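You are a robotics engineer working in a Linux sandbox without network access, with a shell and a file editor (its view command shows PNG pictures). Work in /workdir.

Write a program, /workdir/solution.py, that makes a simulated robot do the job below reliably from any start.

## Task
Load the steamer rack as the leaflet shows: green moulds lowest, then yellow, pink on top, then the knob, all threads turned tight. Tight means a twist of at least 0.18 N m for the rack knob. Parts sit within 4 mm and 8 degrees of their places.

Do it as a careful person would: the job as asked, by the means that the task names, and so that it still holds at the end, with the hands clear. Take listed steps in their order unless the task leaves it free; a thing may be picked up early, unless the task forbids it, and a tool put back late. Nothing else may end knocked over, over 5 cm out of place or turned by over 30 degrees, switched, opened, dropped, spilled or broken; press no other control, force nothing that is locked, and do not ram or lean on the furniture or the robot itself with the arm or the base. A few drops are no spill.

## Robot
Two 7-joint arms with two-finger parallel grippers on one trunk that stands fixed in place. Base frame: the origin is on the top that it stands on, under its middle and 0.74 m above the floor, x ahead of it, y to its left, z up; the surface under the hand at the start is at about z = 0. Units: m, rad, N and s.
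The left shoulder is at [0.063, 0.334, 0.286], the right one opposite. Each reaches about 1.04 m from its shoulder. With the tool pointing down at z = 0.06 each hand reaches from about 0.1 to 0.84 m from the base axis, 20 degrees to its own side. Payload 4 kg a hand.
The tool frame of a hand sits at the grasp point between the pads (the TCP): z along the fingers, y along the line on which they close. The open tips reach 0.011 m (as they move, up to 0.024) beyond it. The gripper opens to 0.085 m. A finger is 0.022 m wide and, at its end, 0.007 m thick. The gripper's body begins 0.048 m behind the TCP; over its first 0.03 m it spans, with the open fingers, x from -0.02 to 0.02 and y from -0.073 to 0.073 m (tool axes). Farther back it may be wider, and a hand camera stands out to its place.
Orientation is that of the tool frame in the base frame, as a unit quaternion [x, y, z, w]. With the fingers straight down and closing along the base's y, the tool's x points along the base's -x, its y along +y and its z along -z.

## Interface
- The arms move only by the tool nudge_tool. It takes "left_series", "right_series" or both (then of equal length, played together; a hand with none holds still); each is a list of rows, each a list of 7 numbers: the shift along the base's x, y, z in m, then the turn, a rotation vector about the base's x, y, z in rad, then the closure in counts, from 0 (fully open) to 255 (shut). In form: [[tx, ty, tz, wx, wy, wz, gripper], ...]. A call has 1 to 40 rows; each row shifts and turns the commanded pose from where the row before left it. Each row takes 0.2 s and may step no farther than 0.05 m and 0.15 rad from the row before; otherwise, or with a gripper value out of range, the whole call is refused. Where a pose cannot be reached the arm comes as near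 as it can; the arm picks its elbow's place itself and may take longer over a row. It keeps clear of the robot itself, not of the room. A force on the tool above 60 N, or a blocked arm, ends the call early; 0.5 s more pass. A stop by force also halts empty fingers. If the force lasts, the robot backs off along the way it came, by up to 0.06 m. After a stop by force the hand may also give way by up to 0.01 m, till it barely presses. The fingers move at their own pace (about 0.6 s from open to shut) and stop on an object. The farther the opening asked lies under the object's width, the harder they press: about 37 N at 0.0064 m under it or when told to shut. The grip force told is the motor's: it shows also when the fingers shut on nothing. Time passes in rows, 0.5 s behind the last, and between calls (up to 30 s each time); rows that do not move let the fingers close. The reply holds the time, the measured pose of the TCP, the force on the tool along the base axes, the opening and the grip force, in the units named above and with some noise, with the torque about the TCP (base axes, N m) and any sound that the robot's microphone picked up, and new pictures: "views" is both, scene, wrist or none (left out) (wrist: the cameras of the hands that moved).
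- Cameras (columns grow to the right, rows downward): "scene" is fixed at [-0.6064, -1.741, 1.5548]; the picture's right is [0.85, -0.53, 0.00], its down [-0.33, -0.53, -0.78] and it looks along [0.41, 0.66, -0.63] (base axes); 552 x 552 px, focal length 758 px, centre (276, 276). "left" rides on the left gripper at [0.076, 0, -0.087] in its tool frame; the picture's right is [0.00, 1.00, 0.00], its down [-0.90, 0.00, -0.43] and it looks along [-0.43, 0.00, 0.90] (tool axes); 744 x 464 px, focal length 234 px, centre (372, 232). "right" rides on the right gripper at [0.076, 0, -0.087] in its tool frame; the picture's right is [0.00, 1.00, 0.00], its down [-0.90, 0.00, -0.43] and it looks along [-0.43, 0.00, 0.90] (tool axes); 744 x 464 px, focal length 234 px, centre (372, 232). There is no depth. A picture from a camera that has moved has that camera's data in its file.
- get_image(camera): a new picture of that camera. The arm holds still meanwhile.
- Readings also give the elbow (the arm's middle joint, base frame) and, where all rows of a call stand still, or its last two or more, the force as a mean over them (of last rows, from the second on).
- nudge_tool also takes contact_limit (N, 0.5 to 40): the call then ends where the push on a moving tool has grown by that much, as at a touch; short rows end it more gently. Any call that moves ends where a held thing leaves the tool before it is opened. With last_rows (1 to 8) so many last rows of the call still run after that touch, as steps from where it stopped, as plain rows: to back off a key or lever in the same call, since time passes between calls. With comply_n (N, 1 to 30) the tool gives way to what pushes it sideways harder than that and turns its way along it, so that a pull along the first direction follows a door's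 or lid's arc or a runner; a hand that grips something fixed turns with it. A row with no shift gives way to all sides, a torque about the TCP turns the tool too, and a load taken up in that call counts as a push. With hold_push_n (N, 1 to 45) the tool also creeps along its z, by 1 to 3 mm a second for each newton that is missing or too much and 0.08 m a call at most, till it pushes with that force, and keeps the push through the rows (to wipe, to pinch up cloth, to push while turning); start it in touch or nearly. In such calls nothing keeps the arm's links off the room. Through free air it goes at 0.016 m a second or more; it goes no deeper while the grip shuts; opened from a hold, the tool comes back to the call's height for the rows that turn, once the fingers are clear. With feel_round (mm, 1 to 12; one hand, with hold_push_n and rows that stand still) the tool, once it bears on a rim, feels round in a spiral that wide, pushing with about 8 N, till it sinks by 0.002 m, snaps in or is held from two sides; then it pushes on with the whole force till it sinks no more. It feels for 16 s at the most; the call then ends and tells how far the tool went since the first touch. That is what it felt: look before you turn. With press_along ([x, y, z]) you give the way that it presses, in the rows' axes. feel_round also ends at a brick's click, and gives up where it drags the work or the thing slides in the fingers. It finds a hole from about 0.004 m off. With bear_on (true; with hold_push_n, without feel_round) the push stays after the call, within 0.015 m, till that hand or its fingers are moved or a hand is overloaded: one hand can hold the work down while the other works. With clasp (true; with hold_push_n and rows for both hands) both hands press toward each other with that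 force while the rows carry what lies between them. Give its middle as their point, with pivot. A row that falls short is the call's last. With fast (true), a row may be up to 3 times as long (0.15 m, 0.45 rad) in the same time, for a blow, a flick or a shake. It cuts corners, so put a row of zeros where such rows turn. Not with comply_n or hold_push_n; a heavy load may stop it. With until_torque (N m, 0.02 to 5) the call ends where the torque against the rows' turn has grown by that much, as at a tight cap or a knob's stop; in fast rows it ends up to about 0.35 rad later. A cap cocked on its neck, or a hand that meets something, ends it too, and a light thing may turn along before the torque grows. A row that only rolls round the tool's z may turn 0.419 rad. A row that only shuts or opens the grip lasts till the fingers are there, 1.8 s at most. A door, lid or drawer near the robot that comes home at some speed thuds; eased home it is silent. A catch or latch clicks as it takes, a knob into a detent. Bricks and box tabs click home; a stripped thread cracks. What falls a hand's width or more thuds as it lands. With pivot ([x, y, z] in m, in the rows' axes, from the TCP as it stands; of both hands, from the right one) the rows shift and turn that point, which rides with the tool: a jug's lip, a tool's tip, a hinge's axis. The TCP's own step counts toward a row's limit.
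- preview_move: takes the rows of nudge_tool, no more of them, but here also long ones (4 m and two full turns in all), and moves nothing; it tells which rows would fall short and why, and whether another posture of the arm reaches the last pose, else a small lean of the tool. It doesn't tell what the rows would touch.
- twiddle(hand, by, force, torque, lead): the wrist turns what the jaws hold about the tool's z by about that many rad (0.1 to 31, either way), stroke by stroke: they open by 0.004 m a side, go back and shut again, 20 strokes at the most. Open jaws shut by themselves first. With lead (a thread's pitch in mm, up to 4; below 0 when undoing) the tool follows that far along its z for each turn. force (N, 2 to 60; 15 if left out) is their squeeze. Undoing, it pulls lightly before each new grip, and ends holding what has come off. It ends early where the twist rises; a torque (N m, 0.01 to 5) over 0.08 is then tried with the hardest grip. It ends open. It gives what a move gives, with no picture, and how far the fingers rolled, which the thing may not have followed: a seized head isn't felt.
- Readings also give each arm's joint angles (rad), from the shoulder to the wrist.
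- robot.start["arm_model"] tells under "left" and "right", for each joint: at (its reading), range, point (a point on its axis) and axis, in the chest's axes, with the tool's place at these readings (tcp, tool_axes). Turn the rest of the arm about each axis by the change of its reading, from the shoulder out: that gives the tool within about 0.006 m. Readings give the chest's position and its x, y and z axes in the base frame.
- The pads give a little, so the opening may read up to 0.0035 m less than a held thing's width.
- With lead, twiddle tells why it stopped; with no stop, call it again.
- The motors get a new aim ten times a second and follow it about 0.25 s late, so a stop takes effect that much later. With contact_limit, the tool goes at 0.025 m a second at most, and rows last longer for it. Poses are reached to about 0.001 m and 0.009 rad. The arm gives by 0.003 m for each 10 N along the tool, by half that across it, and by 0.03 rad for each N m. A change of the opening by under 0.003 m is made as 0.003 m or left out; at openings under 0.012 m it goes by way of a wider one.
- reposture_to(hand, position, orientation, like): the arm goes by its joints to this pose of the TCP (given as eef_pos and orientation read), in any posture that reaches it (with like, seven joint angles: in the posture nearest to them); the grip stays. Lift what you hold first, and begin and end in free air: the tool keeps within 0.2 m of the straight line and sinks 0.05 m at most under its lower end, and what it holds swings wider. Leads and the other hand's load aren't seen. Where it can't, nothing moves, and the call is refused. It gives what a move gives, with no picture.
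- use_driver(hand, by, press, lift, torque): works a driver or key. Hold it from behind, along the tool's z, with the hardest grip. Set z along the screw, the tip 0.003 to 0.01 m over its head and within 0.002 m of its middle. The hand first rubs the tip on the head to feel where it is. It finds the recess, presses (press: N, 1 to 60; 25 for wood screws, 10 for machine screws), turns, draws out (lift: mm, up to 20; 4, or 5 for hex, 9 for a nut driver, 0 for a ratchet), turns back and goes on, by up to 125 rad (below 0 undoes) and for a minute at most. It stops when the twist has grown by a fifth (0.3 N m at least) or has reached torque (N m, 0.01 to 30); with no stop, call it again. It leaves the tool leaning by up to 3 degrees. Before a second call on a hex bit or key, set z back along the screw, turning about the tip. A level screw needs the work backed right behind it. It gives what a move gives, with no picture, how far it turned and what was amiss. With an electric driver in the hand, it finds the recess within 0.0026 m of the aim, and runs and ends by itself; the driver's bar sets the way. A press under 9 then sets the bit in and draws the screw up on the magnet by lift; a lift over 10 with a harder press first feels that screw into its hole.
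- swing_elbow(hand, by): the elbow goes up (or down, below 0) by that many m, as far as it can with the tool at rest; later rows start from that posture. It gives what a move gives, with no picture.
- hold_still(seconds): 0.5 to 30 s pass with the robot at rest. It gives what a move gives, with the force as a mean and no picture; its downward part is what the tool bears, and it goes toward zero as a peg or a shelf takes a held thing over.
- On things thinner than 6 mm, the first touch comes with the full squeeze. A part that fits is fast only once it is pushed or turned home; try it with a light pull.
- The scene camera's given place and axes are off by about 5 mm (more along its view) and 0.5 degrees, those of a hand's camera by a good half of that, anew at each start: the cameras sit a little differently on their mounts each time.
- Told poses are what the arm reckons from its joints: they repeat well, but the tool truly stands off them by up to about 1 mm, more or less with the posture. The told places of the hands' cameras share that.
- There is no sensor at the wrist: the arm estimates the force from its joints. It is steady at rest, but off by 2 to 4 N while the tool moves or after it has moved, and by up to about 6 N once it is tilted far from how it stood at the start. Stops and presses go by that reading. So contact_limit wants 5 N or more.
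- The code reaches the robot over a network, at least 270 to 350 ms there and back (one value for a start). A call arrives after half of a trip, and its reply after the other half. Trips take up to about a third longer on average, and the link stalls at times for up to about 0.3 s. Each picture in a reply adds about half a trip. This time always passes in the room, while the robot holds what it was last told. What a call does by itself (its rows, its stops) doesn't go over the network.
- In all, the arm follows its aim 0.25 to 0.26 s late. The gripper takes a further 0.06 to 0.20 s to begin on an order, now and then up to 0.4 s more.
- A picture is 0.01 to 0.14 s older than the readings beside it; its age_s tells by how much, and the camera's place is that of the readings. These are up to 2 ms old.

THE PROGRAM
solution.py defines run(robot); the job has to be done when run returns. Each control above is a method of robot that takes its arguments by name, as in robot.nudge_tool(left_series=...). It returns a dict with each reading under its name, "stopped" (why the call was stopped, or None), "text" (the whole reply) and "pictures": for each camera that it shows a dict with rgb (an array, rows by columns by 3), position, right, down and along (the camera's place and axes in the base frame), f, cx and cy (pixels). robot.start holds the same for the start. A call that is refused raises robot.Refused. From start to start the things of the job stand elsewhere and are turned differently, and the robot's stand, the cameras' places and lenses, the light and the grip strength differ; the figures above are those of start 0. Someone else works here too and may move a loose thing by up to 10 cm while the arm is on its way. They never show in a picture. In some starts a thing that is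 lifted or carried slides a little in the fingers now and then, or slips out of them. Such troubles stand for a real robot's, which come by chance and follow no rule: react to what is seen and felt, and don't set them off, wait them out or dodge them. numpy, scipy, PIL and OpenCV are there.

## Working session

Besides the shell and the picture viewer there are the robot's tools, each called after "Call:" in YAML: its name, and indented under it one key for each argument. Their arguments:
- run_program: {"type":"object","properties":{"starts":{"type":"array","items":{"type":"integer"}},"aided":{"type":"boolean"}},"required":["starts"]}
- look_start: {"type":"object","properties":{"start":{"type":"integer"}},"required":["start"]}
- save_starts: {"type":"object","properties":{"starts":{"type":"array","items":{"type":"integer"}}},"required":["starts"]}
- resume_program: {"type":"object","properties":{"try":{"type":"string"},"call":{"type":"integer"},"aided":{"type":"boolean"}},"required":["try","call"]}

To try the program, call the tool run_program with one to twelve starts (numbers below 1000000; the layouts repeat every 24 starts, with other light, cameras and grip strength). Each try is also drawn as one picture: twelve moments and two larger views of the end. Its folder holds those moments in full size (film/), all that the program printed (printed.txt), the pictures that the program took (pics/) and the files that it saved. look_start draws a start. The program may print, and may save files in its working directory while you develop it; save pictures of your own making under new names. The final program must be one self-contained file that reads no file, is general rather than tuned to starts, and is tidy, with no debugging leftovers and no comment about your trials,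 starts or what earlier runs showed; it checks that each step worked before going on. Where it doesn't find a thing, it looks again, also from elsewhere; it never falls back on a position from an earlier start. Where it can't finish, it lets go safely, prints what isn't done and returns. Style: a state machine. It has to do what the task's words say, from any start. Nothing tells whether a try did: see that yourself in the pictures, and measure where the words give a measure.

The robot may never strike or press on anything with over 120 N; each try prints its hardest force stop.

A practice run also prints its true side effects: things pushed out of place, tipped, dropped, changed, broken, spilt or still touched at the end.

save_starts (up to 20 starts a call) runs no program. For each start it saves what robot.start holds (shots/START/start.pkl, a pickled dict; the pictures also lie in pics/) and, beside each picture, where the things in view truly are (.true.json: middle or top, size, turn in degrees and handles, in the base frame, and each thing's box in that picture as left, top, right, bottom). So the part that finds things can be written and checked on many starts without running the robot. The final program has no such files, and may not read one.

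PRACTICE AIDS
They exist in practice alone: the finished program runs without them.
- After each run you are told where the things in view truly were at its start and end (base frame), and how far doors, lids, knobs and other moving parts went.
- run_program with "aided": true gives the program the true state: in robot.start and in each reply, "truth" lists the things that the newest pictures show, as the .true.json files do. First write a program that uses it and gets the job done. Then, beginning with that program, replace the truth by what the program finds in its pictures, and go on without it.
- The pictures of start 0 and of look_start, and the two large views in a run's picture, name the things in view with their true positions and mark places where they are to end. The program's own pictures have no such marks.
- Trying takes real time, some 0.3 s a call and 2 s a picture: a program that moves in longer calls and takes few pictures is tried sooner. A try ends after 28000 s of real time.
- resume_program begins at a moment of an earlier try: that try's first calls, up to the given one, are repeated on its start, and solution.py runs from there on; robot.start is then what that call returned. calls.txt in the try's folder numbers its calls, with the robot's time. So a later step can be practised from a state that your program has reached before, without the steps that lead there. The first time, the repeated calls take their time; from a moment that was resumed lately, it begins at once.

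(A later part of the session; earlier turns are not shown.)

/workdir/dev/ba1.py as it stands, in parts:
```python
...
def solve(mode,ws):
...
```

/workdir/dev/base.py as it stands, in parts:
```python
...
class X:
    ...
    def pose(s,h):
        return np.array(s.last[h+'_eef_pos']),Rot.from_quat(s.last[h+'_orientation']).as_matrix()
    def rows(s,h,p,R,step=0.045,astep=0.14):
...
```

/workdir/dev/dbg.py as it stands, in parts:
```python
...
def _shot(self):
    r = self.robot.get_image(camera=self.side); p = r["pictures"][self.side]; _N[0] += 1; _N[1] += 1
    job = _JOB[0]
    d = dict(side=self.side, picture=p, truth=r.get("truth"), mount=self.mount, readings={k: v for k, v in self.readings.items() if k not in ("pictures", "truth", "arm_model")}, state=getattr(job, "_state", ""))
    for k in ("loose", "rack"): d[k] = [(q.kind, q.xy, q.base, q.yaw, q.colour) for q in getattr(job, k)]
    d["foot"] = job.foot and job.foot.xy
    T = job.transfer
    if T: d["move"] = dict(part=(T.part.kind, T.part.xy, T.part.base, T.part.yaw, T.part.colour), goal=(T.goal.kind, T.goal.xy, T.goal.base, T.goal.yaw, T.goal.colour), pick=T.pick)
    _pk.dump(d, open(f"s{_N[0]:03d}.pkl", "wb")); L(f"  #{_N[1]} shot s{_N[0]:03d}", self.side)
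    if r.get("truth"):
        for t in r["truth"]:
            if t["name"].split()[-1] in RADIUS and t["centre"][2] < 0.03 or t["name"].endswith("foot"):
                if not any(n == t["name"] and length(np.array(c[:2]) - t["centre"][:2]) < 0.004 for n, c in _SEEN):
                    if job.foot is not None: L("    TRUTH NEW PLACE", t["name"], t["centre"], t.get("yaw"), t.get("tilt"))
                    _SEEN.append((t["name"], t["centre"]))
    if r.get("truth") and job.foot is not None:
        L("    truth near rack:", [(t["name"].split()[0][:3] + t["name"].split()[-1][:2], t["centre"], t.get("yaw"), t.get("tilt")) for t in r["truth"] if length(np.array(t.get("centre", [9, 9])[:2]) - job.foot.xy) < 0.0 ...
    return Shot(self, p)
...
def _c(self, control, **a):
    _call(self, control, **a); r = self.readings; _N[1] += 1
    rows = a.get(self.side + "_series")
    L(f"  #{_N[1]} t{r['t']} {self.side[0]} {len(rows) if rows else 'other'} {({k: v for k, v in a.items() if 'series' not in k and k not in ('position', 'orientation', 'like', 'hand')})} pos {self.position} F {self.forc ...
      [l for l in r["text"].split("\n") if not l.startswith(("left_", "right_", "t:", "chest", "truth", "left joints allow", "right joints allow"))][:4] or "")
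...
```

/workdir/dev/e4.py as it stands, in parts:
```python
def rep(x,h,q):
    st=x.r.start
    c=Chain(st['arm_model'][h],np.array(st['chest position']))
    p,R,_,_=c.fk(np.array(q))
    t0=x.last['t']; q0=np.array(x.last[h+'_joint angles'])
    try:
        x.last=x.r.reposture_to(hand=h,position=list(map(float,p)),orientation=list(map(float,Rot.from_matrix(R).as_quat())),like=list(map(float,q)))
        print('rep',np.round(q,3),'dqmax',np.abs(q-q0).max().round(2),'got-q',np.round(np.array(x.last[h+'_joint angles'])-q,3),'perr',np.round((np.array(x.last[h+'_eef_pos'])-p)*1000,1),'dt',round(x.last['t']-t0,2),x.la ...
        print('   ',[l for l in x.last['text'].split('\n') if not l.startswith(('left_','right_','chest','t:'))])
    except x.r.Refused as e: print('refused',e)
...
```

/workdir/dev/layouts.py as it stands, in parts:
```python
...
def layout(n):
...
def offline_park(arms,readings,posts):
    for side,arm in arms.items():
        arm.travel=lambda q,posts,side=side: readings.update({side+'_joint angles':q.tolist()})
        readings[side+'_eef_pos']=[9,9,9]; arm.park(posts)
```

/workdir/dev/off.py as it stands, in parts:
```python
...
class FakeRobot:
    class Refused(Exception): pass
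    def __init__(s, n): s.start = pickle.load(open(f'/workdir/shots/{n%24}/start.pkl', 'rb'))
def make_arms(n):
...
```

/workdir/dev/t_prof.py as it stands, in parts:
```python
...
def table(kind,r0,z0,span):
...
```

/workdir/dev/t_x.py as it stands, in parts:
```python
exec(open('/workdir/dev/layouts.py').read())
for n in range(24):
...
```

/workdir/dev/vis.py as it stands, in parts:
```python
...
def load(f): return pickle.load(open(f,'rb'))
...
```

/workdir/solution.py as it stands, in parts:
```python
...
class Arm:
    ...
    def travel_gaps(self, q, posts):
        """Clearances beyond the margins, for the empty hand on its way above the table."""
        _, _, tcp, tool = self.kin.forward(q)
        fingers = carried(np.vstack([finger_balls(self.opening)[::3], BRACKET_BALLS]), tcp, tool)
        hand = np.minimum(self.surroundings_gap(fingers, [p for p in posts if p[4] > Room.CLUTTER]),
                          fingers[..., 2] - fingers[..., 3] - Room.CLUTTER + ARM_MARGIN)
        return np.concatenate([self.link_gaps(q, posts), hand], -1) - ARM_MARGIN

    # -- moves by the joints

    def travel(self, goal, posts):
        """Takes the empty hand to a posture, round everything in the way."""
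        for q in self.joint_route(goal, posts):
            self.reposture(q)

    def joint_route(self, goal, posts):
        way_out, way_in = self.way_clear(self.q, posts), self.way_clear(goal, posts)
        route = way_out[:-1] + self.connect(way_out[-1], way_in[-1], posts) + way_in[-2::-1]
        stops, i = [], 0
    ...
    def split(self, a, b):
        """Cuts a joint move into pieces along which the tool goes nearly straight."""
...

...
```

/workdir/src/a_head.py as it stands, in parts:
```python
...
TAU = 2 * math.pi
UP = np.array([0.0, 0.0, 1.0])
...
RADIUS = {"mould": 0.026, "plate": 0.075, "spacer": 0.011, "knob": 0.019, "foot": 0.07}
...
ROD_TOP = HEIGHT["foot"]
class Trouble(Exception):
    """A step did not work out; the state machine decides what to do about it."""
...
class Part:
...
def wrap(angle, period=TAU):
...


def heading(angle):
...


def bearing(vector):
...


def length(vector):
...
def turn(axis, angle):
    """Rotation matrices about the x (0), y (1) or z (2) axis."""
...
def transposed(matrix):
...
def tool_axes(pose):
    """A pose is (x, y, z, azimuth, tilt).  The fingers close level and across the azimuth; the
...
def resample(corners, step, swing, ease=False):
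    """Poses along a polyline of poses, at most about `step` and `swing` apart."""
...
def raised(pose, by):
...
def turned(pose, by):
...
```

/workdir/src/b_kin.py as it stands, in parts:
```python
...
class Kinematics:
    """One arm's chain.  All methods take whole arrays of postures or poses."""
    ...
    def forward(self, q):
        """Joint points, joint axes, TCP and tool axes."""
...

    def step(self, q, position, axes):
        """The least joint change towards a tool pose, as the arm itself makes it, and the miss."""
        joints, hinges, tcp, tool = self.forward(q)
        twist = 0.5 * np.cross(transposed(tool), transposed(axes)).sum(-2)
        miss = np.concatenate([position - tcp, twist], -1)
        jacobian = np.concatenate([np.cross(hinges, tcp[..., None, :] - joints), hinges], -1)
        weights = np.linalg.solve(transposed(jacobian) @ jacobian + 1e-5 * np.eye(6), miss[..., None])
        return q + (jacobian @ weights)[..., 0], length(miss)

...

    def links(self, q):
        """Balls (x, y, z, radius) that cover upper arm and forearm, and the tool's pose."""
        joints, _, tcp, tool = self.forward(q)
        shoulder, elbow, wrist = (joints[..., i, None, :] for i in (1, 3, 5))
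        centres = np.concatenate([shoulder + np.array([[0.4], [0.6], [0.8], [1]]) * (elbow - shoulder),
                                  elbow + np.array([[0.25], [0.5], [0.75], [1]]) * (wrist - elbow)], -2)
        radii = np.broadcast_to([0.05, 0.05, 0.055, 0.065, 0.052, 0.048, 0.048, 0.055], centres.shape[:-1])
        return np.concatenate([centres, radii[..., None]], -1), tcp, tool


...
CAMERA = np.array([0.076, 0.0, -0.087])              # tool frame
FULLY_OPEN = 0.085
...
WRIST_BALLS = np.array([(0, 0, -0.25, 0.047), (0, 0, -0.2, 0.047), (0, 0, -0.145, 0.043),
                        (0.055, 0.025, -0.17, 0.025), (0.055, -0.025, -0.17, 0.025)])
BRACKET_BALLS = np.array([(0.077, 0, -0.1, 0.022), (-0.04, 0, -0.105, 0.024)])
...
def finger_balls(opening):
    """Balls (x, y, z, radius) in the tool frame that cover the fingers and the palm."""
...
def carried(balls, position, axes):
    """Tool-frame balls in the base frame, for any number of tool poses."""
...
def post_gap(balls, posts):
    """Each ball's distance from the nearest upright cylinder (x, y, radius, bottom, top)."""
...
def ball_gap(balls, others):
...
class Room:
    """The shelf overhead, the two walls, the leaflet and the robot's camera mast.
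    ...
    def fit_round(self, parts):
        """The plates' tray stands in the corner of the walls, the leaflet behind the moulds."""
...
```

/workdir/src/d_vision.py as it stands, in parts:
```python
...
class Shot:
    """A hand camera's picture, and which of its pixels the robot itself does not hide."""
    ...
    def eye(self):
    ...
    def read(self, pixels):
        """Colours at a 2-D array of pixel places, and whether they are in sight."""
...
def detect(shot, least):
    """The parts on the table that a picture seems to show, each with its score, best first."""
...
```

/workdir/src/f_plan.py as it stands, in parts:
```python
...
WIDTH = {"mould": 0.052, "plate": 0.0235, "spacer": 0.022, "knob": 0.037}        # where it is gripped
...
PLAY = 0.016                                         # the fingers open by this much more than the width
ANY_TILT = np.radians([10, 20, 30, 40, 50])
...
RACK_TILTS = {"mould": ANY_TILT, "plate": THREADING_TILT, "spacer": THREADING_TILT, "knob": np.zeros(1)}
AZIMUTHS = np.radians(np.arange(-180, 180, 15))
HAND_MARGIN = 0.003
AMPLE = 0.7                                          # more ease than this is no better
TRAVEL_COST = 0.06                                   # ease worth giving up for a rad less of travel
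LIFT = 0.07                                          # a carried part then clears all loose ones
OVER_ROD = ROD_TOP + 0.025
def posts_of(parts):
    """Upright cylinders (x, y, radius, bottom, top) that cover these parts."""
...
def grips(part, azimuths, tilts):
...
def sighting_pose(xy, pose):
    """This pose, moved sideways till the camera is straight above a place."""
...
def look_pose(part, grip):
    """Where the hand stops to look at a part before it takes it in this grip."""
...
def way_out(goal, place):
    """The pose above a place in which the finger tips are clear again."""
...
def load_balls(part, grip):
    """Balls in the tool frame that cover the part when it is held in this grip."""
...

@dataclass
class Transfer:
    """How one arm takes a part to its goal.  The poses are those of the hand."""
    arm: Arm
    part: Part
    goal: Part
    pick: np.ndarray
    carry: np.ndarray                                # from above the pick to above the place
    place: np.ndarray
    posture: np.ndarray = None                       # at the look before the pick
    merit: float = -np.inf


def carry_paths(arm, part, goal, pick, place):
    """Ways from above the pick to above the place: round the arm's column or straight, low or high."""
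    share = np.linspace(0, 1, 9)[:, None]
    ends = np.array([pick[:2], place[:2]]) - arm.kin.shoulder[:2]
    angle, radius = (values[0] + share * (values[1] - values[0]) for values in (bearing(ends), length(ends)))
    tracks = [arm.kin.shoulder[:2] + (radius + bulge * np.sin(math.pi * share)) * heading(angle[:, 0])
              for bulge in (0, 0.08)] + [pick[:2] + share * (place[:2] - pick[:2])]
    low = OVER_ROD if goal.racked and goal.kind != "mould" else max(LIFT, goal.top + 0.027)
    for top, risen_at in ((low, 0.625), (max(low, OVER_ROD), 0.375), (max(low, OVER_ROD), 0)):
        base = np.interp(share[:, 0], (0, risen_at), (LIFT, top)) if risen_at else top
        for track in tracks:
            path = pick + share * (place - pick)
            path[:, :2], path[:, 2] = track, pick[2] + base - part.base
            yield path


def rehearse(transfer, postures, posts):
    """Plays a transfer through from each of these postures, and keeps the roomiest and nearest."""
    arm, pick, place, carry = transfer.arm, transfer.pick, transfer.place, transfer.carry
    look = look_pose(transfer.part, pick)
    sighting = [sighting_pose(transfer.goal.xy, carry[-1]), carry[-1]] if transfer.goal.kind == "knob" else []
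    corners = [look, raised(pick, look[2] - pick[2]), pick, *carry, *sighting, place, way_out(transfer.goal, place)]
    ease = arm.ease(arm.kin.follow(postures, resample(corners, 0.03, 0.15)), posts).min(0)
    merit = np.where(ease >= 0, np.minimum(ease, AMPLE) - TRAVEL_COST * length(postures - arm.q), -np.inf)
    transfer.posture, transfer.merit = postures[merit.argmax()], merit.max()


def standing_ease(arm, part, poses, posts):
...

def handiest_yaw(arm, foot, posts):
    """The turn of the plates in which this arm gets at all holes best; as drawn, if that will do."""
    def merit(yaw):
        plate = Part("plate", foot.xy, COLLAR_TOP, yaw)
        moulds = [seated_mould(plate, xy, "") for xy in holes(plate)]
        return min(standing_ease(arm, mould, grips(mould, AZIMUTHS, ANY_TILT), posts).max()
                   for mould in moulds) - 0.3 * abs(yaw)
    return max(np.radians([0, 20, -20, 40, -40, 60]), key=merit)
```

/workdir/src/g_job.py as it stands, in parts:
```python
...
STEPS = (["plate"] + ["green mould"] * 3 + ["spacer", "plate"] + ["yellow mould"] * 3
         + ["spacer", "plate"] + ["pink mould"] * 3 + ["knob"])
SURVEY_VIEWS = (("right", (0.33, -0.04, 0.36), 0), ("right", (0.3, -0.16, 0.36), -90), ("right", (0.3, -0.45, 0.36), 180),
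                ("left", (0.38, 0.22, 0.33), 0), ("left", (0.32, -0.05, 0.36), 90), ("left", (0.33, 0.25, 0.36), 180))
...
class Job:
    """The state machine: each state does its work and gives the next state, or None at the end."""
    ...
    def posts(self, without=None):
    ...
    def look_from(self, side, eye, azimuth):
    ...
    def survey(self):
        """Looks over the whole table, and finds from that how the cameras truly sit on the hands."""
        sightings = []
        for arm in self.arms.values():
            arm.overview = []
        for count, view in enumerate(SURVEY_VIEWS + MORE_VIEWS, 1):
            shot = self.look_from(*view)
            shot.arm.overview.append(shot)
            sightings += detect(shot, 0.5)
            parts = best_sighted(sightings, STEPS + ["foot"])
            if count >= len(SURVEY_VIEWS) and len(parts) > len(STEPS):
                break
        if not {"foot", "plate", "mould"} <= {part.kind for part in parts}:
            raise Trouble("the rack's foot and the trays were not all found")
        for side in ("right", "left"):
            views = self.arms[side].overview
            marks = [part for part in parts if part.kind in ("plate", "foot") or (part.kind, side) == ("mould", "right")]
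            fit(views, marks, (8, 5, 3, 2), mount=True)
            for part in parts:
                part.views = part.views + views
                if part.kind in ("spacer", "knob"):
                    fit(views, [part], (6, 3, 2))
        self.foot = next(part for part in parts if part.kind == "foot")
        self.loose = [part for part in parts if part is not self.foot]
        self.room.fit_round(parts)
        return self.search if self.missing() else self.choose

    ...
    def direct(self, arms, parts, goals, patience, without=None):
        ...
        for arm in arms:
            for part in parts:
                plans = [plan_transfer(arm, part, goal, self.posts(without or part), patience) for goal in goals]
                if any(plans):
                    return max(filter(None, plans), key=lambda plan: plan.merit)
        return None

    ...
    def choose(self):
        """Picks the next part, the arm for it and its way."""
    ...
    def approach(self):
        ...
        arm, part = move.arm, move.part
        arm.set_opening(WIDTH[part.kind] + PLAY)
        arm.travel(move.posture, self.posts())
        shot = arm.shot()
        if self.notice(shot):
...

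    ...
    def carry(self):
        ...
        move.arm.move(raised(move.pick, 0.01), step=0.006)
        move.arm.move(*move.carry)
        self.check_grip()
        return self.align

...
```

```bash
cd /workdir; cp -r src /workdir/dev/src_v1; python3 - <<'E'
p='src/b_kin.py'; s=open(p).read()
a=s.index('    def step(self, q, position, axes):'); b=s.index('    def links(self, q):')
s=s[:a]+'''    def jacobian(self, q):
        """The tool's motion for each joint (7 by 6), the elbow's rise for each, TCP and tool axes."""
        joints, hinges, tcp, tool = self.forward(q)
        rise = np.cross(hinges, joints[..., 3:4, :] - joints)[..., 2] * (np.arange(7) < 3)
        return np.concatenate([np.cross(hinges, tcp[..., None, :] - joints), hinges], -1), rise, tcp, tool

    def step(self, q, position, axes):
        """The least joint change towards a tool pose, as the arm itself makes it, and the miss."""
        jacobian, _, tcp, tool = self.jacobian(q)
        miss = np.concatenate([position - tcp, 0.5 * np.cross(transposed(tool), transposed(axes)).sum(-2)], -1)
        weights = np.linalg.solve(transposed(jacobian) @ jacobian + 1e-5 * np.eye(6), miss[..., None])
        return q + (jacobian @ weights)[..., 0], length(miss)

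    def follow(self, q, poses):
        """The postures that rows along these poses lead through; NaN once the arm falls short."""
        track = []
        for position, axes in zip(poses[:, :3], tool_axes(poses)):
            moved, miss = self.step(self.step(q, position, axes)[0], position, axes)
            q = np.where(((miss < 0.02) & (np.abs(moved - q).max(-1) < 0.4))[..., None], moved, np.nan)
            track.append(q)
        return np.array(track)

    def swings(self, q):
        """The postures on the elbow's way down and on its way up, with the tool at rest.

        They are NaN near the top of its circle, from where it might go down on either side."""
        _, _, position, axes = self.forward(q)
        way, q = np.array([-1.0, 1.0])[:, None], np.stack([q, q])
        track, going, before = [], True, None
        for _ in range(14):
            jacobian, rise, _, _ = self.jacobian(q)
            free = np.linalg.svd(jacobian)[0][..., -1]
            rate = (free * rise).sum(-1)
            free *= (way * np.sign(rate))[..., None]
            going = going & (np.abs(rate) > 0.012) & (before is None or (free * before).sum(-1) > 0)
            track.append(np.where(going[..., None], q, np.nan))
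            q, before = self.step(q + 0.17 * free, position, axes)[0], free
        return np.array(track)

    def postures(self, poses):
        """For each pose, postures over a range of elbow places; NaN where there is none."""
        position, axes = poses[:, None, :3], tool_axes(poses)[:, None]
        span = position - self.reach * axes[..., 2] - self.shoulder
        far = length(span)[..., None]
        along = (self.upper ** 2 - self.fore ** 2 + far ** 2) / (2 * far)
        side = np.cross(span, UP)
        side /= length(side)[..., None] + 1e-9
        swivel = np.radians(np.arange(-96, 97, 12))[:, None]
        ring = np.cos(swivel) * np.cross(side, span / far) + np.sin(swivel) * side
        elbow = span / far * along + np.sqrt(np.maximum(self.upper ** 2 - along ** 2, 0)) * ring
        q1, q2 = bearing(elbow), np.arccos(np.clip(elbow[..., 2] / length(elbow), -1, 1))
        frame = turn(2, q1) @ turn(1, q2)
        fore = (transposed(frame) @ (span - elbow)[..., None])[..., 0]
        q3, q4 = bearing(fore), np.arccos(np.clip(fore[..., 2] / length(fore), -1, 1))
        rest = transposed(frame @ turn(2, q3) @ turn(1, q4)) @ axes @ self.upright_tool.T
        q5, q6 = bearing(rest[..., 2]), np.arccos(np.clip(rest[..., 2, 2], -1, 1))
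        q7 = np.arctan2(rest[..., 2, 1], -rest[..., 2, 0])
        q = np.stack([q1, q2, q3, q4, q5, q6, q7], -1) * self.sense
        for _ in range(3):
            q, miss = self.step(q, position, axes)
        return np.where((miss < 0.002)[..., None], q, np.nan)

    def slack(self, q):
        """The angle that each joint has left to its limit; the elbow may go closer to being folded."""
        return np.minimum(q - self.low, self.high + 0.1 * (np.arange(7) == 3) - q)

    def elbow_height(self, q):
        return self.forward(q)[0][..., 3, 2]

'''+s[b:]
open(p,'w').write(s)
E
cat > src/c_arm.py <<'E'
# ------------------------------------------------------------------------------- moving an arm

ARM_MARGIN = 0.012                                   # least distance of a link from anything
JOINT_MARGIN = 0.22                                  # least angle left to a joint limit
AMPLE = 0.7                                          # more ease than this is no better
SWING_COST = 0.04
CRUISE = ROD_TOP + 0.055                             # the empty hand travels at least this high
PARKING = {"left": ((0.27, 0.3), (0.33, 0.3)), "right": ((0.1, -0.56), (0.2, -0.58))}


@dataclass
class Reach:
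    """Postures that the arm can be in at the end of some legs, each with what it costs to get
    there and the rise of the elbow before each leg."""
    q: np.ndarray
    cost: np.ndarray
    rises: np.ndarray

    def take(self, which):
        return Reach(self.q[which], self.cost[which], self.rises[which])

    def thinned(self):
        """Without the postures that are close to a cheaper one."""
        kept, left = [], np.argsort(self.cost)
        while len(left):
            kept.append(left[0])
            left = left[length(self.q[left] - self.q[left[0]]) > 0.14]
        return self.take(kept)


def legs_of(path):
    """Cuts a path of the hand into short legs, between which the elbow may be swung."""
    poses = resample(path, 0.035, 0.15)
    cuts = np.linspace(0, len(poses) - 1, math.ceil((len(poses) - 1) / 5) + 1).round().astype(int)
    return [poses[a:b + 1] for a, b in zip(cuts, cuts[1:])]


def strain(ease):
    return np.maximum(AMPLE - ease, 0) ** 2


class Arm:
    """One arm: its readings, its clearance in the room, and its moves.

    The hand goes exactly along the rows that it is given, while the elbow drifts along.  The shelf
    is too low for the elbow, so it is swung aside, with the hand at rest, wherever that is needed."""

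    def __init__(self, robot, side, readings, room):
        self.robot, self.side, self.readings, self.room = robot, side, readings, room
        self.kin = Kinematics(robot.start["arm_model"][side], np.array(robot.start["chest position"]))
        self.column = (*self.kin.shoulder[:2], 0.05, 0, 0.34)
        self.other = None
        self.aim = self.position, self.axes          # the commanded pose
        self.closure = 0
        self.mount = np.zeros(6)                     # the camera's true place on its mount
        self.random = np.random.default_rng(0)

    @property
    def q(self):
        return np.array(self.readings[self.side + "_joint angles"])

    @property
    def position(self):
        return np.array(self.readings[self.side + "_eef_pos"])

    @property
    def axes(self):
        return Rotation.from_quat(self.readings[self.side + "_orientation"]).as_matrix()

    @property
    def opening(self):
        return self.readings[self.side + "_opening"]

    @property
    def pose(self):
        """The commanded pose as (x, y, z, azimuth, tilt)."""
        position, axes = self.aim
        azimuth = bearing(axes[:, 1]) - math.pi / 2
        return np.r_[position, azimuth, math.atan2(-axes[:2, 2] @ heading(azimuth), -axes[2, 2])]

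    def holds(self, width):
        return self.readings[self.side + "_finger_force"] > 6 and abs(self.opening - width) < 0.008

    # -- clearance

    def outline(self):
        """A few balls that cover the whole arm as it stands now."""
        links, tcp, tool = self.kin.links(self.q)
        hand = np.vstack([WRIST_BALLS, BRACKET_BALLS, (0, 0.035, -0.06, 0.045), (0, -0.035, -0.06, 0.045),
                          (0, 0, -0.01, 0.055)])
        return np.vstack([links, carried(hand, tcp, tool)])

    def surroundings_gap(self, balls, posts):
        return np.minimum.reduce([self.room.gap(balls), ball_gap(balls, self.other.outline()),
                                  post_gap(balls, [self.column, self.other.column, *posts])])

    def eases(self, q, posts):
        """How freely each joint and each piece of arm and wrist stands in these postures.

        Below 0 a margin is broken."""
        valid = np.isfinite(q).all(-1)
        links, tcp, tool = self.kin.links(q[valid])
        wrist = carried(WRIST_BALLS, tcp, tool)
        gaps = self.surroundings_gap(np.concatenate([links, wrist], -2), [post for post in posts if post[4] > 0.1])
        gaps[:, :8] = np.minimum(gaps[:, :8], links[..., 2] - links[..., 3] - Room.CLUTTER)
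        gaps[:, 8:] = np.minimum(gaps[:, 8:], ball_gap(wrist, links[:, :3]))
        eases = np.full(valid.shape + (7 + gaps.shape[1],), -10.0)
        eases[valid] = np.hstack([(self.kin.slack(q[valid]) - JOINT_MARGIN) / 0.3, (gaps - ARM_MARGIN) / 0.03])
        return eases

    def standing_ease(self, poses, posts):
        """The ease at each pose with the best place of the elbow, however the rolling joints are wound."""
        return np.delete(self.eases(self.kin.postures(poses), posts), [0, 2, 4, 6], -1).min(-1).max(-1)

    def hand_gap(self, poses, opening, posts, load=()):
        """The clearance of the fingers, and of what they hold, at each pose."""
        balls = np.vstack([finger_balls(opening), BRACKET_BALLS, *load])
        return self.surroundings_gap(carried(balls, poses[..., :3], tool_axes(poses)), posts).min(-1)

    # -- planning

    def here(self):
        return Reach(self.q[None], np.zeros(1), np.zeros((1, 0)))

    def rehearse(self, reach, legs, posts, floor=0.0):
        """Plays legs through on the model, with every swing before each; None if there is no way.

        What stands too tight at the outset may stay so for the first legs, but get no worse."""
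        outset = np.minimum(self.eases(reach.q, posts).max(0) - 0.05 - floor, 0)
        for count, leg in enumerate(legs):
            least = floor + outset * (count < 2)
            swung = self.kin.swings(reach.q)[1:]
            eases = self.eases(swung, posts)
            free = np.logical_and.accumulate((eases >= least).all(-1))
            origin, swung = np.nonzero(free)[2], swung[free]
            rises = self.kin.elbow_height(swung) - self.kin.elbow_height(reach.q)[origin]
            costs = SWING_COST + 0.1 * np.abs(rises) + 0.2 * np.maximum.accumulate(strain(eases.min(-1)))[free]
            worth = np.abs(rises) > 0.012
            origin = np.r_[np.arange(len(reach.q)), origin[worth]]
            reach = Reach(np.vstack([reach.q, swung[worth]]), reach.cost[origin] + np.r_[0 * reach.cost, costs[worth]],
                          np.column_stack([reach.rises[origin], np.r_[0 * reach.cost, rises[worth]]])).thinned()
            track = self.kin.follow(reach.q, leg)
            eases = self.eases(track, posts)
            reach.q, reach.cost = track[-1], reach.cost + 0.005 * len(leg) + strain(eases.min(-1)).mean(0)
            reach = reach.take((eases >= least).all((0, 2)))
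            if len(reach.q) == 0:
                return None
        return reach

    def bearing_change(self, start, end):
        """By how much the arm turns about its column between two places."""
        return bearing(end[:2] - self.kin.shoulder[:2]) - bearing(start[:2] - self.kin.shoulder[:2])

    def paths(self, start, end, level, ramp):
        """Paths of the hand between two poses: round the arm's column, wider round it, and straight.

        Over the share `ramp` of the way at each end the hand goes to and from the level."""
        share = np.linspace(0, 1, 10)[:, None]
        column = self.kin.shoulder[:2]
        angle = bearing(start[:2] - column) + share[:, 0] * self.bearing_change(start, end)
        radius = length(start[:2] - column) * (1 - share) + length(end[:2] - column) * share
        for bulge in (0, 0.09, None):
            path = start + share * (end - start)
            if bulge is not None:
                path[:, :2] = column + (radius + bulge * np.sin(math.pi * share)) * heading(angle)
            path[:, 2] = np.interp(share[:, 0], (0, ramp, 1 - ramp, 1), (start[2], level, level, end[2])) if ramp else level
            yield np.vstack([start, path, end])

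    def travel_paths(self, end, detours):
        """Paths of the empty hand to a pose, either way round for the wrist; the likeliest first."""
        start = self.pose
        swing = self.bearing_change(start, end)
        twist = wrap(end[3] - start[3] - swing)
        wound = self.q[6] - self.kin.sense[6] * np.array([twist, twist - math.copysign(TAU, twist)])
        ends = [np.r_[end[:3], start[3] + swing + (self.q[6] - q7) * self.kin.sense[6], end[4]]
                for q7 in sorted(wound, key=abs) if abs(q7) < 4]
        level = max(CRUISE, (start[2] + end[2]) / 2)
        for ramp in (1 / 3, 0):
            for end in ends:
                for path in self.paths(start, end, level, ramp):
                    yield path
                    if abs(end[3] - start[3] - swing) > 1 and max(start[4], end[4]) > 0.2:
                        yield path * np.where(np.arange(5) == 4, np.clip(np.abs(np.linspace(-2.5, 2.5, len(path))) - 1, 0, 1)[:, None], 1)
        for _ in range(detours):
            end = ends[self.random.integers(len(ends))]
            path = next(self.paths(start, end, level, self.random.choice((0, 1 / 3))))
            hump = np.r_[0, np.sin(np.linspace(0, math.pi, len(path) - 2)), 0]
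            path = path + hump[:, None] * self.random.normal(0, (0.1, 0.1, 0.03, 0.7, 0.35))
            yield path

    def find_way(self, end, posts, detours=0):
        """Legs for the empty hand to a pose, and the postures it can end in; or None."""
        least = min(ARM_MARGIN, self.hand_gap(self.pose, self.opening, posts) - 0.002)
        lowest = min(self.pose[2], end[2]) - 0.002
        for path in self.travel_paths(end, detours):
            poses = resample(path, 0.015, 0.1)
            if (path[:, 2].min() >= lowest and self.standing_ease(path[2:-2], posts).min() >= min(0, self.eases(self.q, posts).min())
                    and self.hand_gap(poses, self.opening, posts).min() >= least):
                reach = self.rehearse(self.here(), legs_of(path), posts)
                if reach:
                    return legs_of(path), reach
        return None

    # -- moves

    def call(self, control, **arguments):
        try:
            self.readings.update(control(**arguments))
        except self.robot.Refused as refusal:
            raise Trouble(f"the {self.side} arm refused a move: {refusal}") from refusal
        if self.readings["stopped"]:
            self.aim = self.position, self.axes
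        return self.readings["stopped"]

    def rows(self, poses):
        positions = np.vstack([self.aim[0], poses[:, :3]])
        axes = np.concatenate([self.aim[1][None], tool_axes(poses)])
        turns = Rotation.from_matrix(axes[1:] @ transposed(axes[:-1])).as_rotvec()
        return [[*map(float, row), self.closure] for row in np.hstack([np.diff(positions, axis=0), turns])]

    def glide(self, *corners, step=0.03, swing=0.13, **options):
        """Moves the tool through these poses; gives the reason if it was stopped on the way."""
        corners = np.vstack([self.pose, *corners])
        corners[:, 3] = np.unwrap(corners[:, 3])
        poses = resample(corners, step, swing, ease=True)[1:]
        for piece in np.array_split(poses, math.ceil(len(poses) / 40)):
            rows = self.rows(piece)
            self.aim = piece[-1, :3], tool_axes(piece[-1])
            stopped = self.call(self.robot.nudge_tool, **{self.side + "_series": rows}, **options)
            if stopped:
                return stopped
        return None

    def move(self, *corners, **options):
        """A glide through free air, which has to arrive."""
        stopped = self.glide(*corners, **options)
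        if stopped or length(self.position - self.aim[0]) > 0.006:
            self.aim = self.position, self.axes
            raise Trouble(f"the {self.side} hand did not arrive: {stopped or 'it fell short'}")

    def swing(self, rise):
        if self.call(self.robot.swing_elbow, hand=self.side, by=float(rise)):
            raise Trouble(f"the {self.side} elbow was stopped: {self.readings['stopped']}")

    def go(self, legs, posts, ahead=()):
        """Goes along these legs, and leaves the elbow where it is needed for the legs ahead."""
        legs, swings = list(legs), 0
        while legs or ahead:
            reach = self.rehearse(self.here(), [*legs, *ahead], posts, floor=-0.2)
            if reach is None or swings > 4:
                raise Trouble(f"the {self.side} arm has no room to go on")
            rises = reach.rises[(reach.cost + 0.05 * swings * (reach.rises[:, 0] != 0)).argmin()]
            if rises[0]:
                self.swing(rises[0])
                swings += 1
            elif legs:
                count = min(np.r_[np.flatnonzero(rises), len(legs), 4])
                self.move(*(leg[1:] for leg in legs[:count]))
                legs, swings = legs[count:], 0
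            else:
                break

    def set_opening(self, opening):
        self.closure = int(np.clip(round(255 * (1 - opening / FULLY_OPEN)), 0, 255))
        self.call(self.robot.nudge_tool, **{self.side + "_series": [[0.0] * 6 + [self.closure]]})

    def twiddle(self, by, lead):
        """Turns what is between the fingers clockwise; gives the reason if it ended early."""
        stopped = self.call(self.robot.twiddle, hand=self.side, by=by, lead=lead)
        self.aim = self.position, self.axes
        return stopped

    def rise(self, posts):
        """Lifts the hand straight up, clear of the parts round it."""
        pose = self.pose
        top = max([Room.CLUTTER] + [top for x, y, radius, _, top in posts if length(pose[:2] - (x, y)) < radius + 0.08])
        if pose[2] < top + 0.04:
            self.glide(raised(pose, top + 0.04 - pose[2]), contact_limit=15)

    def shot(self):
        return Shot(self, self.robot.get_image(camera=self.side)["pictures"][self.side])

    # -- places to stand

    def stand_at(self, poses, posts, dislike):
        """Takes the empty hand to the least disliked of these poses that it finds a way to."""
        ease = np.minimum(self.standing_ease(poses, posts), (self.hand_gap(poses, self.opening, posts) - ARM_MARGIN) / 0.03)
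        order = [k for k in np.argsort(dislike + 2 * strain(ease)) if ease[k] >= 0]
        for detours in (0, 12):
            for pose in poses[order[:10]]:
                way = self.find_way(pose, posts, detours)
                if way:
                    return self.go(way[0], posts)
        raise Trouble(f"the {self.side} arm finds no way to where it should stand")

    def stand_over(self, eye, azimuth, posts):
        """Brings the camera to this point, looking down, with the hand near this azimuth."""
        poses = np.array([(0, 0, 0, azimuth + by, tilt) for by in np.arange(12) * TAU / 12 for tilt in (0.1, 0.3)])
        poses[:, :3] = eye - tool_axes(poses) @ CAMERA
        self.stand_at(poses, posts, np.abs(wrap(poses[:, 3] - azimuth)))

    def park(self, posts):
        """Folds the arm away to its own side of the table."""
        places = np.array(PARKING[self.side])
        if length(places - self.position[:2]).min() > 0.02 or self.position[2] < CRUISE - 0.02:
            start = self.pose
            poses = np.array([(*place, CRUISE, start[3] + self.bearing_change(start, place) + by, 0)
                              for place in places for by in (0, 0.7, -0.7, 1.4, -1.4)])
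            self.stand_at(poses, posts, 0.1 * np.arange(len(poses)))


E
python3 - <<'E'
p='/workdir/src/f_plan.py'; s=open(p).read()
s=s.replace('''AMPLE = 0.7                                          # more ease than this is no better
TRAVEL_COST = 0.06                                   # ease worth giving up for a rad less of travel
''','''STROKE = 2.97                                        # how far the hand rolls at a time to turn the knob
''')
a=s.index('@dataclass\nclass Transfer'); b=s.index('def handiest_yaw')
s=s[:a]+'''@dataclass
class Transfer:
    """How one arm takes a part to its goal.  The poses are those of the hand."""
    arm: Arm
    part: Part
    goal: Part
    pick: np.ndarray
    carry: np.ndarray                                # from above the pick to above the place
    place: np.ndarray
    travel: list = None                              # legs to the look before the pick
    cost: float = np.inf

    def taking(self):
        """The leg from the look at the part till it is lifted."""
        look = look_pose(self.part, self.pick)
        return resample([look, raised(self.pick, look[2] - self.pick[2]), self.pick, self.carry[0]], 0.035, 0.15)

    def placing(self):
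        """The leg from above the place till the hand is clear again."""
        hover, place = self.carry[-1], self.place
        corners = [hover, place]
        if self.goal.kind == "knob" and self.goal.racked:
            corners = [hover, sighting_pose(self.goal.xy, hover), hover, place, turned(place, -STROKE), place]
        return resample(corners + [way_out(self.goal, place)], 0.035, 0.2)

    def legs(self):
        return [self.taking(), *legs_of(self.carry), self.placing()]


def carry_paths(arm, part, goal, pick, place):
    """Paths from above the pick to above the place, the lowest first."""
    lift = pick[2] - part.base
    low = OVER_ROD if goal.racked and goal.kind != "mould" else max(LIFT, goal.top + 0.027)
    for top, ramp in ((low, 4 / 9), (max(low, OVER_ROD), 1 / 3), (max(low, OVER_ROD), 0)):
        yield from arm.paths(raised(pick, LIFT - part.base), raised(place, top - goal.base), top + lift, ramp)


def grip_ease(arm, part, poses, posts):
    """How freely hand and arm can come down to each of these grips of a part."""
    descent = poses + np.linspace(0, 0.09, 7)[:, None, None] * (0, 0, 1, 0, 0)
    gap = np.minimum(arm.hand_gap(descent, WIDTH[part.kind] + PLAY, posts).min(0),
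                     arm.hand_gap(poses, WIDTH[part.kind], posts))
    ease = (gap - HAND_MARGIN) / 0.008
    roomy = ease >= 0
    if roomy.any():
        ease[roomy] = np.minimum(ease[roomy], arm.standing_ease(poses[roomy], posts))
    return ease


def grip_pairs(arm, part, goal, posts):
    """Pairs of a pick and a place that each have room, with a first guess at their cost."""
    tilts = RACK_TILTS[part.kind] if goal.racked else ANY_TILT
    keyed = part.kind == "plate"                     # the other parts may be turned at will
    picks, places = grips(part, AZIMUTHS, tilts), grips(goal, AZIMUTHS + (goal.yaw - part.yaw) * keyed, tilts)
    pick_ease, place_ease = grip_ease(arm, part, picks, posts), grip_ease(arm, goal, places, posts)
    looks = np.array([look_pose(part, pick) for pick in picks])
    pick_ease = np.minimum(pick_ease, arm.standing_ease(looks, posts))
    pick_ease[arm.hand_gap(looks, WIDTH[part.kind] + PLAY, posts) < ARM_MARGIN] = -1
    swing = arm.bearing_change(part.xy, goal.xy)
    pairs = []
    for i in np.flatnonzero(pick_ease >= 0):
        wound = wrap(arm.wound_by(picks[i, 3] - arm.pose[3] - arm.bearing_change(arm.pose, part.xy)))
        for j in np.flatnonzero((place_ease >= 0) & (places[:, 4] == picks[i, 4])):
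            twist = wrap(places[j, 3] - picks[i, 3] - swing)
            if keyed and abs(wrap(part.yaw + swing + twist - goal.yaw, TAU / 3)) > 0.01:
                continue
            for extra in (twist, twist - math.copysign(TAU, twist)):
                roll = wound + arm.wound_by(extra) - arm.q[6]
                rolls = [wound, roll] + [roll + arm.wound_by(-STROKE) - arm.q[6]] * (goal.kind == "knob" and goal.racked)
                cost = 0.05 * abs(extra) + 0.3 * picks[i, 4] + strain(pick_ease[i]) + strain(place_ease[j])
                guess = cost + 0.05 * abs(wound - arm.q[6]) + 0.4 * max(np.abs(rolls).max() - 2.3, 0)
                place = np.r_[places[j, :3], picks[i, 3] + swing + extra, places[j, 4]]
                pairs.append((guess, cost, (i, len(picks) + j), picks[i], place))
    return pairs


def plan_transfer(arm, part, goal, posts, patience, travel=True):
    """The best way found for this arm to take the part to its goal, or None.

    Without `travel`, the arm is taken to be at the part already, in any plain posture."""
    pairs, tried, ways, best = grip_pairs(arm, part, goal, posts), Counter(), {}, None
    with_part = posts + posts_of([part])
    detours = 8 if patience > 50 else 0
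    while pairs and patience > 0:
        index = min(range(len(pairs)), key=lambda k: pairs[k][0] + 0.06 * sum(tried[end] for end in pairs[k][2]))
        guess, cost, ends, pick, place = pairs.pop(index)
        if best and best.cost < guess + 0.9:
            break
        tried.update(ends)
        patience -= 4 if best else 1
        if ends[0] not in ways:
            look = look_pose(part, pick)
            ways[ends[0]] = arm.find_way(look, with_part, detours) if travel else arm.anyhow_at(look, with_part)
        if ways[ends[0]] is None:
            pairs = [pair for pair in pairs if pair[2][0] != ends[0]]
            continue
        legs, reach = ways[ends[0]]
        rehearsed = 0
        for rank, carry in enumerate(carry_paths(arm, part, goal, pick, place)):
            if (arm.standing_ease(carry, posts).min() < 0 or arm.hand_gap(
                    resample(carry, 0.012, 0.1), WIDTH[part.kind], posts, [load_balls(part, pick)]).min() < 2 * HAND_MARGIN):
                continue
            transfer = Transfer(arm, part, goal, pick, carry, place, legs)
            end = arm.rehearse(reach, transfer.legs(), posts)
            rehearsed += 1
            if end:
                transfer.cost = cost + 0.02 * rank + end.cost.min()
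                best = transfer if best is None or transfer.cost < best.cost else best
            if end or rehearsed == 2:
                break
    return best


'''+s[b:]
s=s.replace('min(standing_ease(arm, mould, grips(mould, AZIMUTHS, ANY_TILT), posts).max()\n                   for mould in moulds) - 0.3 * abs(yaw)','min(AMPLE, *(grip_ease(arm, mould, grips(mould, AZIMUTHS, ANY_TILT), posts).max()\n                            for mould in moulds)) - 0.3 * abs(yaw)')
open(p,'w').write(s)
p='/workdir/src/c_arm.py'; s=open(p).read()
s=s.replace('''        wound = self.q[6] - self.kin.sense[6] * np.array([twist, twist - math.copysign(TAU, twist)])
        ends = [np.r_[end[:3], start[3] + swing + (self.q[6] - q7) * self.kin.sense[6], end[4]]
                for q7 in sorted(wound, key=abs) if abs(q7) < 4]
''','''        twists = sorted((twist, twist - math.copysign(TAU, twist)), key=lambda by: abs(self.wound_by(by)))
        ends = [np.r_[end[:3], start[3] + swing + by, end[4]] for by in twists if abs(self.wound_by(by)) < 4]
''')
s=s.replace('''    def paths(self, start''','''    def wound_by(self, twist):
        """About where the last joint gets to, if the hand is turned by this much against the arm."""
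        return self.q[6] - self.kin.sense[6] * twist

    def paths(self, start''')
s=s.replace('''    # -- moves

''','''    def anyhow_at(self, pose, posts):
        """As find_way, for an arm that might be anywhere beforehand."""
        q = wrap(self.kin.postures(pose[None])[0])
        q = q[self.eases(q, posts).min(-1) >= 0]
        return ([], Reach(q, np.zeros(len(q)), np.zeros((len(q), 0)))) if len(q) else None

    # -- moves

''')
open(p,'w').write(s)
p='/workdir/src/g_job.py'; s=open(p).read()
s=s.replace('''        for arm in self.arms.values():
            arm.overview = []
''','''        overview = []
''').replace('''            shot = self.look_from(*view)
            shot.arm.overview.append(shot)
            sightings += detect(shot, 0.5)
''','''            overview.append(self.look_from(*view))
            sightings += detect(overview[-1], 0.5)
''').replace("views = self.arms[side].overview","views = [shot for shot in overview if shot.arm.side == side]")
s=s.replace("plans = [plan_transfer(arm, part, goal, self.posts(without or part), patience) for goal in goals]","plans = [plan_transfer(arm, part, goal, self.posts(without or part), patience, travel=without is None) for goal in goals]")
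s=s.replace("return max(filter(None, plans), key=lambda plan: plan.merit)","return min(filter(None, plans), key=lambda plan: plan.cost)")
s=s.replace("        arm.travel(move.posture, self.posts())\n","        arm.go(move.travel, self.posts(part), ahead=move.legs())\n")
s=s.replace("""        move.arm.move(*move.carry)
""","""        move.arm.move(move.carry[0])
        move.arm.go(legs_of(move.carry), self.posts(), ahead=[move.placing()])
""")
open(p,'w').write(s)
E
cat > dev/sim.py <<'E'
"""kinematic dry run of the job's planning and motion; no vision"""
exec(open('/workdir/dev/layouts.py').read())
class Sim:
    class Refused(Exception): pass
    def __init__(s,n):
        s.start=pickle.load(open(f'/workdir/shots/{n%24}/start.pkl','rb')); s.t=0; s.sw=0; s.rng=np.random.default_rng(n); s.worst=9; s.trace=[]
        s.kin={k:Kinematics(s.start['arm_model'][k],np.array(s.start['chest position'])) for k in('left','right')}
        s.q={k:np.array(s.start[k+'_joint angles']) for k in s.kin}
        s.aim={k:(np.array(s.start[k+'_eef_pos']),Rotation.from_quat(s.start[k+'_orientation']).as_matrix()) for k in s.kin}; s.op={k:.085 for k in s.kin}
    def reply(s,k):
        return {k+'_joint angles':s.q[k].tolist(),k+'_eef_pos':s.aim[k][0].tolist(),k+'_orientation':Rotation.from_matrix(s.aim[k][1]).as_quat().tolist(),k+'_opening':s.op[k],k+'_finger_force':30,'stopped':None}
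    def nudge_tool(s,left_series=None,right_series=None,**o):
        k='left' if left_series else 'right'
        for r in left_series or right_series:
            assert length(np.array(r[:3]))<=.05 and length(np.array(r[3:6]))<=.15, r
            s.aim[k]=s.aim[k][0]+r[:3],Rotation.from_rotvec(r[3:6]).as_matrix()@s.aim[k][1]
            for _ in range(2): s.q[k]=s.kin[k].step(s.q[k],*s.aim[k])[0]
            s.op[k]=.085*(1-r[6]/255); s.t+=.2; s.trace.append((k,s.q[k]))
        s.t+=.9; return s.reply(k)
    def swing_elbow(s,hand,by):
        kin=s.kin[hand]; q=s.q[hand]; z0=kin.elbow_height(q); by+=s.rng.normal(0,.003); s.sw+=1; s.t+=2
        for _ in range(200):
            J,rise,_,_=kin.jacobian(q); f=np.linalg.svd(J)[0][:,-1]; rate=f@rise
            if abs(rate)<.008 or abs(kin.elbow_height(q)-z0)>abs(by): break
            q=kin.step(q+.03*f*np.sign(rate*by),*s.aim[hand])[0]
        s.q[hand]=q; return s.reply(hand)
def dry(n,seed=0,verbose=False):
    sim=Sim(n); job=Job(sim); parts=layout(n); line=[]; t0=time.process_time(); rng=np.random.default_rng(seed)
    for name,c in (Counter(STEPS)-Counter(p.name for p in parts)).items():
        for _ in range(c): parts.append(Part('mould',np.array([.05+.07*len(parts)%3,-.5]),0,0,name.split()[0])); line.append('(added)')
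    if seed:
        for p in [parts[k] for k in rng.choice(len(parts),2,replace=False)]:
            for _ in range(50):
                xy=p.xy+rng.uniform(.04,.1)*heading(rng.uniform(0,TAU))
                if all(length(xy-o.xy)>RADIUS[p.kind]+RADIUS[o.kind]+.012 for o in parts if o is not p) and min(length(xy-(.063,y)) for y in(.334,-.334,0))>RADIUS[p.kind]+.08: p.xy=xy; line.append(f'[{p.kind[0]}]'); break
    try:
        for v in SURVEY_VIEWS:
            arm=job.arms[v[0]]; arm.other.park(job.posts()); arm.stand_over(np.array(v[1]),math.radians(v[2]),job.posts())
            d=abs(math.degrees(wrap(arm.pose[3]-math.radians(v[2]))))
            if d>20: line.append(f'v{d:.0f}')
        job.foot=[p for p in parts if p.kind=='foot'][0]; job.loose=[p for p in parts if p.kind!='foot']; job.room.fit_round(parts); line.append(f'survey{sim.t:.0f}s')
        while len(job.rack)<len(STEPS):
            t1=time.process_time(); job.choose(); m=job.transfer; arm=m.arm; t1=time.process_time()-t1
            arm.set_opening(WIDTH[m.part.kind]+PLAY); arm.go(m.travel,job.posts(m.part),ahead=m.legs()); job.loose.remove(m.part); job.vacant.append(m.part)
            arm.move(m.taking()); arm.go(legs_of(m.carry),job.posts(),ahead=[m.placing()]); arm.move(m.placing())
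            (job.rack if m.goal.racked else job.loose).append(m.goal)
            line.append(f"{m.part.kind[0]}{arm.side[0].upper()}{'' if m.goal.racked else '~'}{m.cost:.1f}"+(f'({t1:.0f}s)' if t1>10 else ''))
        job.finish=None
        for arm in job.arms.values(): arm.park(job.posts())
    except Trouble as e:
        line.append(f'FAIL {STEPS[len(job.rack)%15]} {e} '+' '.join(f'{a.side[0]}{a.q.round(1)}' for a in job.arms.values()))
    print(n,f'cpu{time.process_time()-t0:.0f} t{sim.t:.0f} sw{sim.sw}',' '.join(line),flush=True); return job
if __name__=='__main__':
    for a in sys.argv[1:]: dry(*map(int,a.split(':')))
E
export OMP_NUM_THREADS=1; (timeout 560 python3 dev/sim.py 7 1 5 > /tmp/a.txt 2>&1 &  timeout 560 python3 dev/sim.py 2 4 6 > /tmp/b.txt 2>&1; wait); cat /tmp/a.txt /tmp/b.txt | tail -30
```

```text
7 cpu7 t0 sw0 FAIL plate the left arm finds no way to where it should stand l[-0.   0.3 -0.7  1.6  0.2  1.3  2.5] r[-0.7  0.6 -1.5  1.6  0.6  1.5  2.4]
1 cpu5 t0 sw0 FAIL plate the left arm finds no way to where it should stand l[ 0.7  0.8  0.1  0.6 -0.   1.7  2.5] r[ 1.2 -0.6  0.5  2.   0.2  1.6  2.4]
5 cpu5 t0 sw0 FAIL plate the left arm finds no way to where it should stand l[ 0.1  0.4 -0.6  1.6  0.2  1.2  2.4] r[-2.2 -0.8 -1.3  1.5 -0.8  1.8 -2.3]
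2 cpu224 t441 sw45 survey56s pL1.3 mR0.6 mR0.8 mR0.8 sL~1.7(14s) sL1.2 pL2.5 mR1.2 mR0.3 mR0.4 sL~1.0(11s) sL1.1 pL1.5 mR0.4(17s) mR0.3 FAIL pink mould no way was found to bring a pink mould to the rack l[ 1.6  0.6  2.2  2.3  2.6 -1.2 -0.5] r[-2.5  0.9 -2.   2.2  0.8  1.4  0.8]
4 cpu7 t0 sw0 FAIL plate the left arm finds no way to where it should stand l[ 0.8  0.4 -0.1  1.5  0.   1.2  2.3] r[-0.5  0.4  0.3  1.6 -0.1  1.2 -2.4]
6 cpu323 t590 sw50 survey63s pR1.1(49s) mR0.4 mR0.7 mR1.1 sL~0.9(15s) sR~1.0(28s) sR0.8(13s) pL~0.6(12s) pL~0.5(12s) pL~0.6(11s) pL~0.6(14s) pL~0.6(12s) pL~0.5 pL~1.1(11s) pL~0.5 pL~0.5(11s) pL~1.2(13s) pL~1.0(16s) pL~0.7(13s) pL~0.9 pL~1.0(11s) pL~0.6(15s) pL~1.0(13s) FAIL plate the left arm has no room to go on l[-2.2 -0.6 -2.5  2.1  0.2  0.8 -2.2] r[-2.7  0.6 -1.9  2.2  0.6  1.2  1.9]
```

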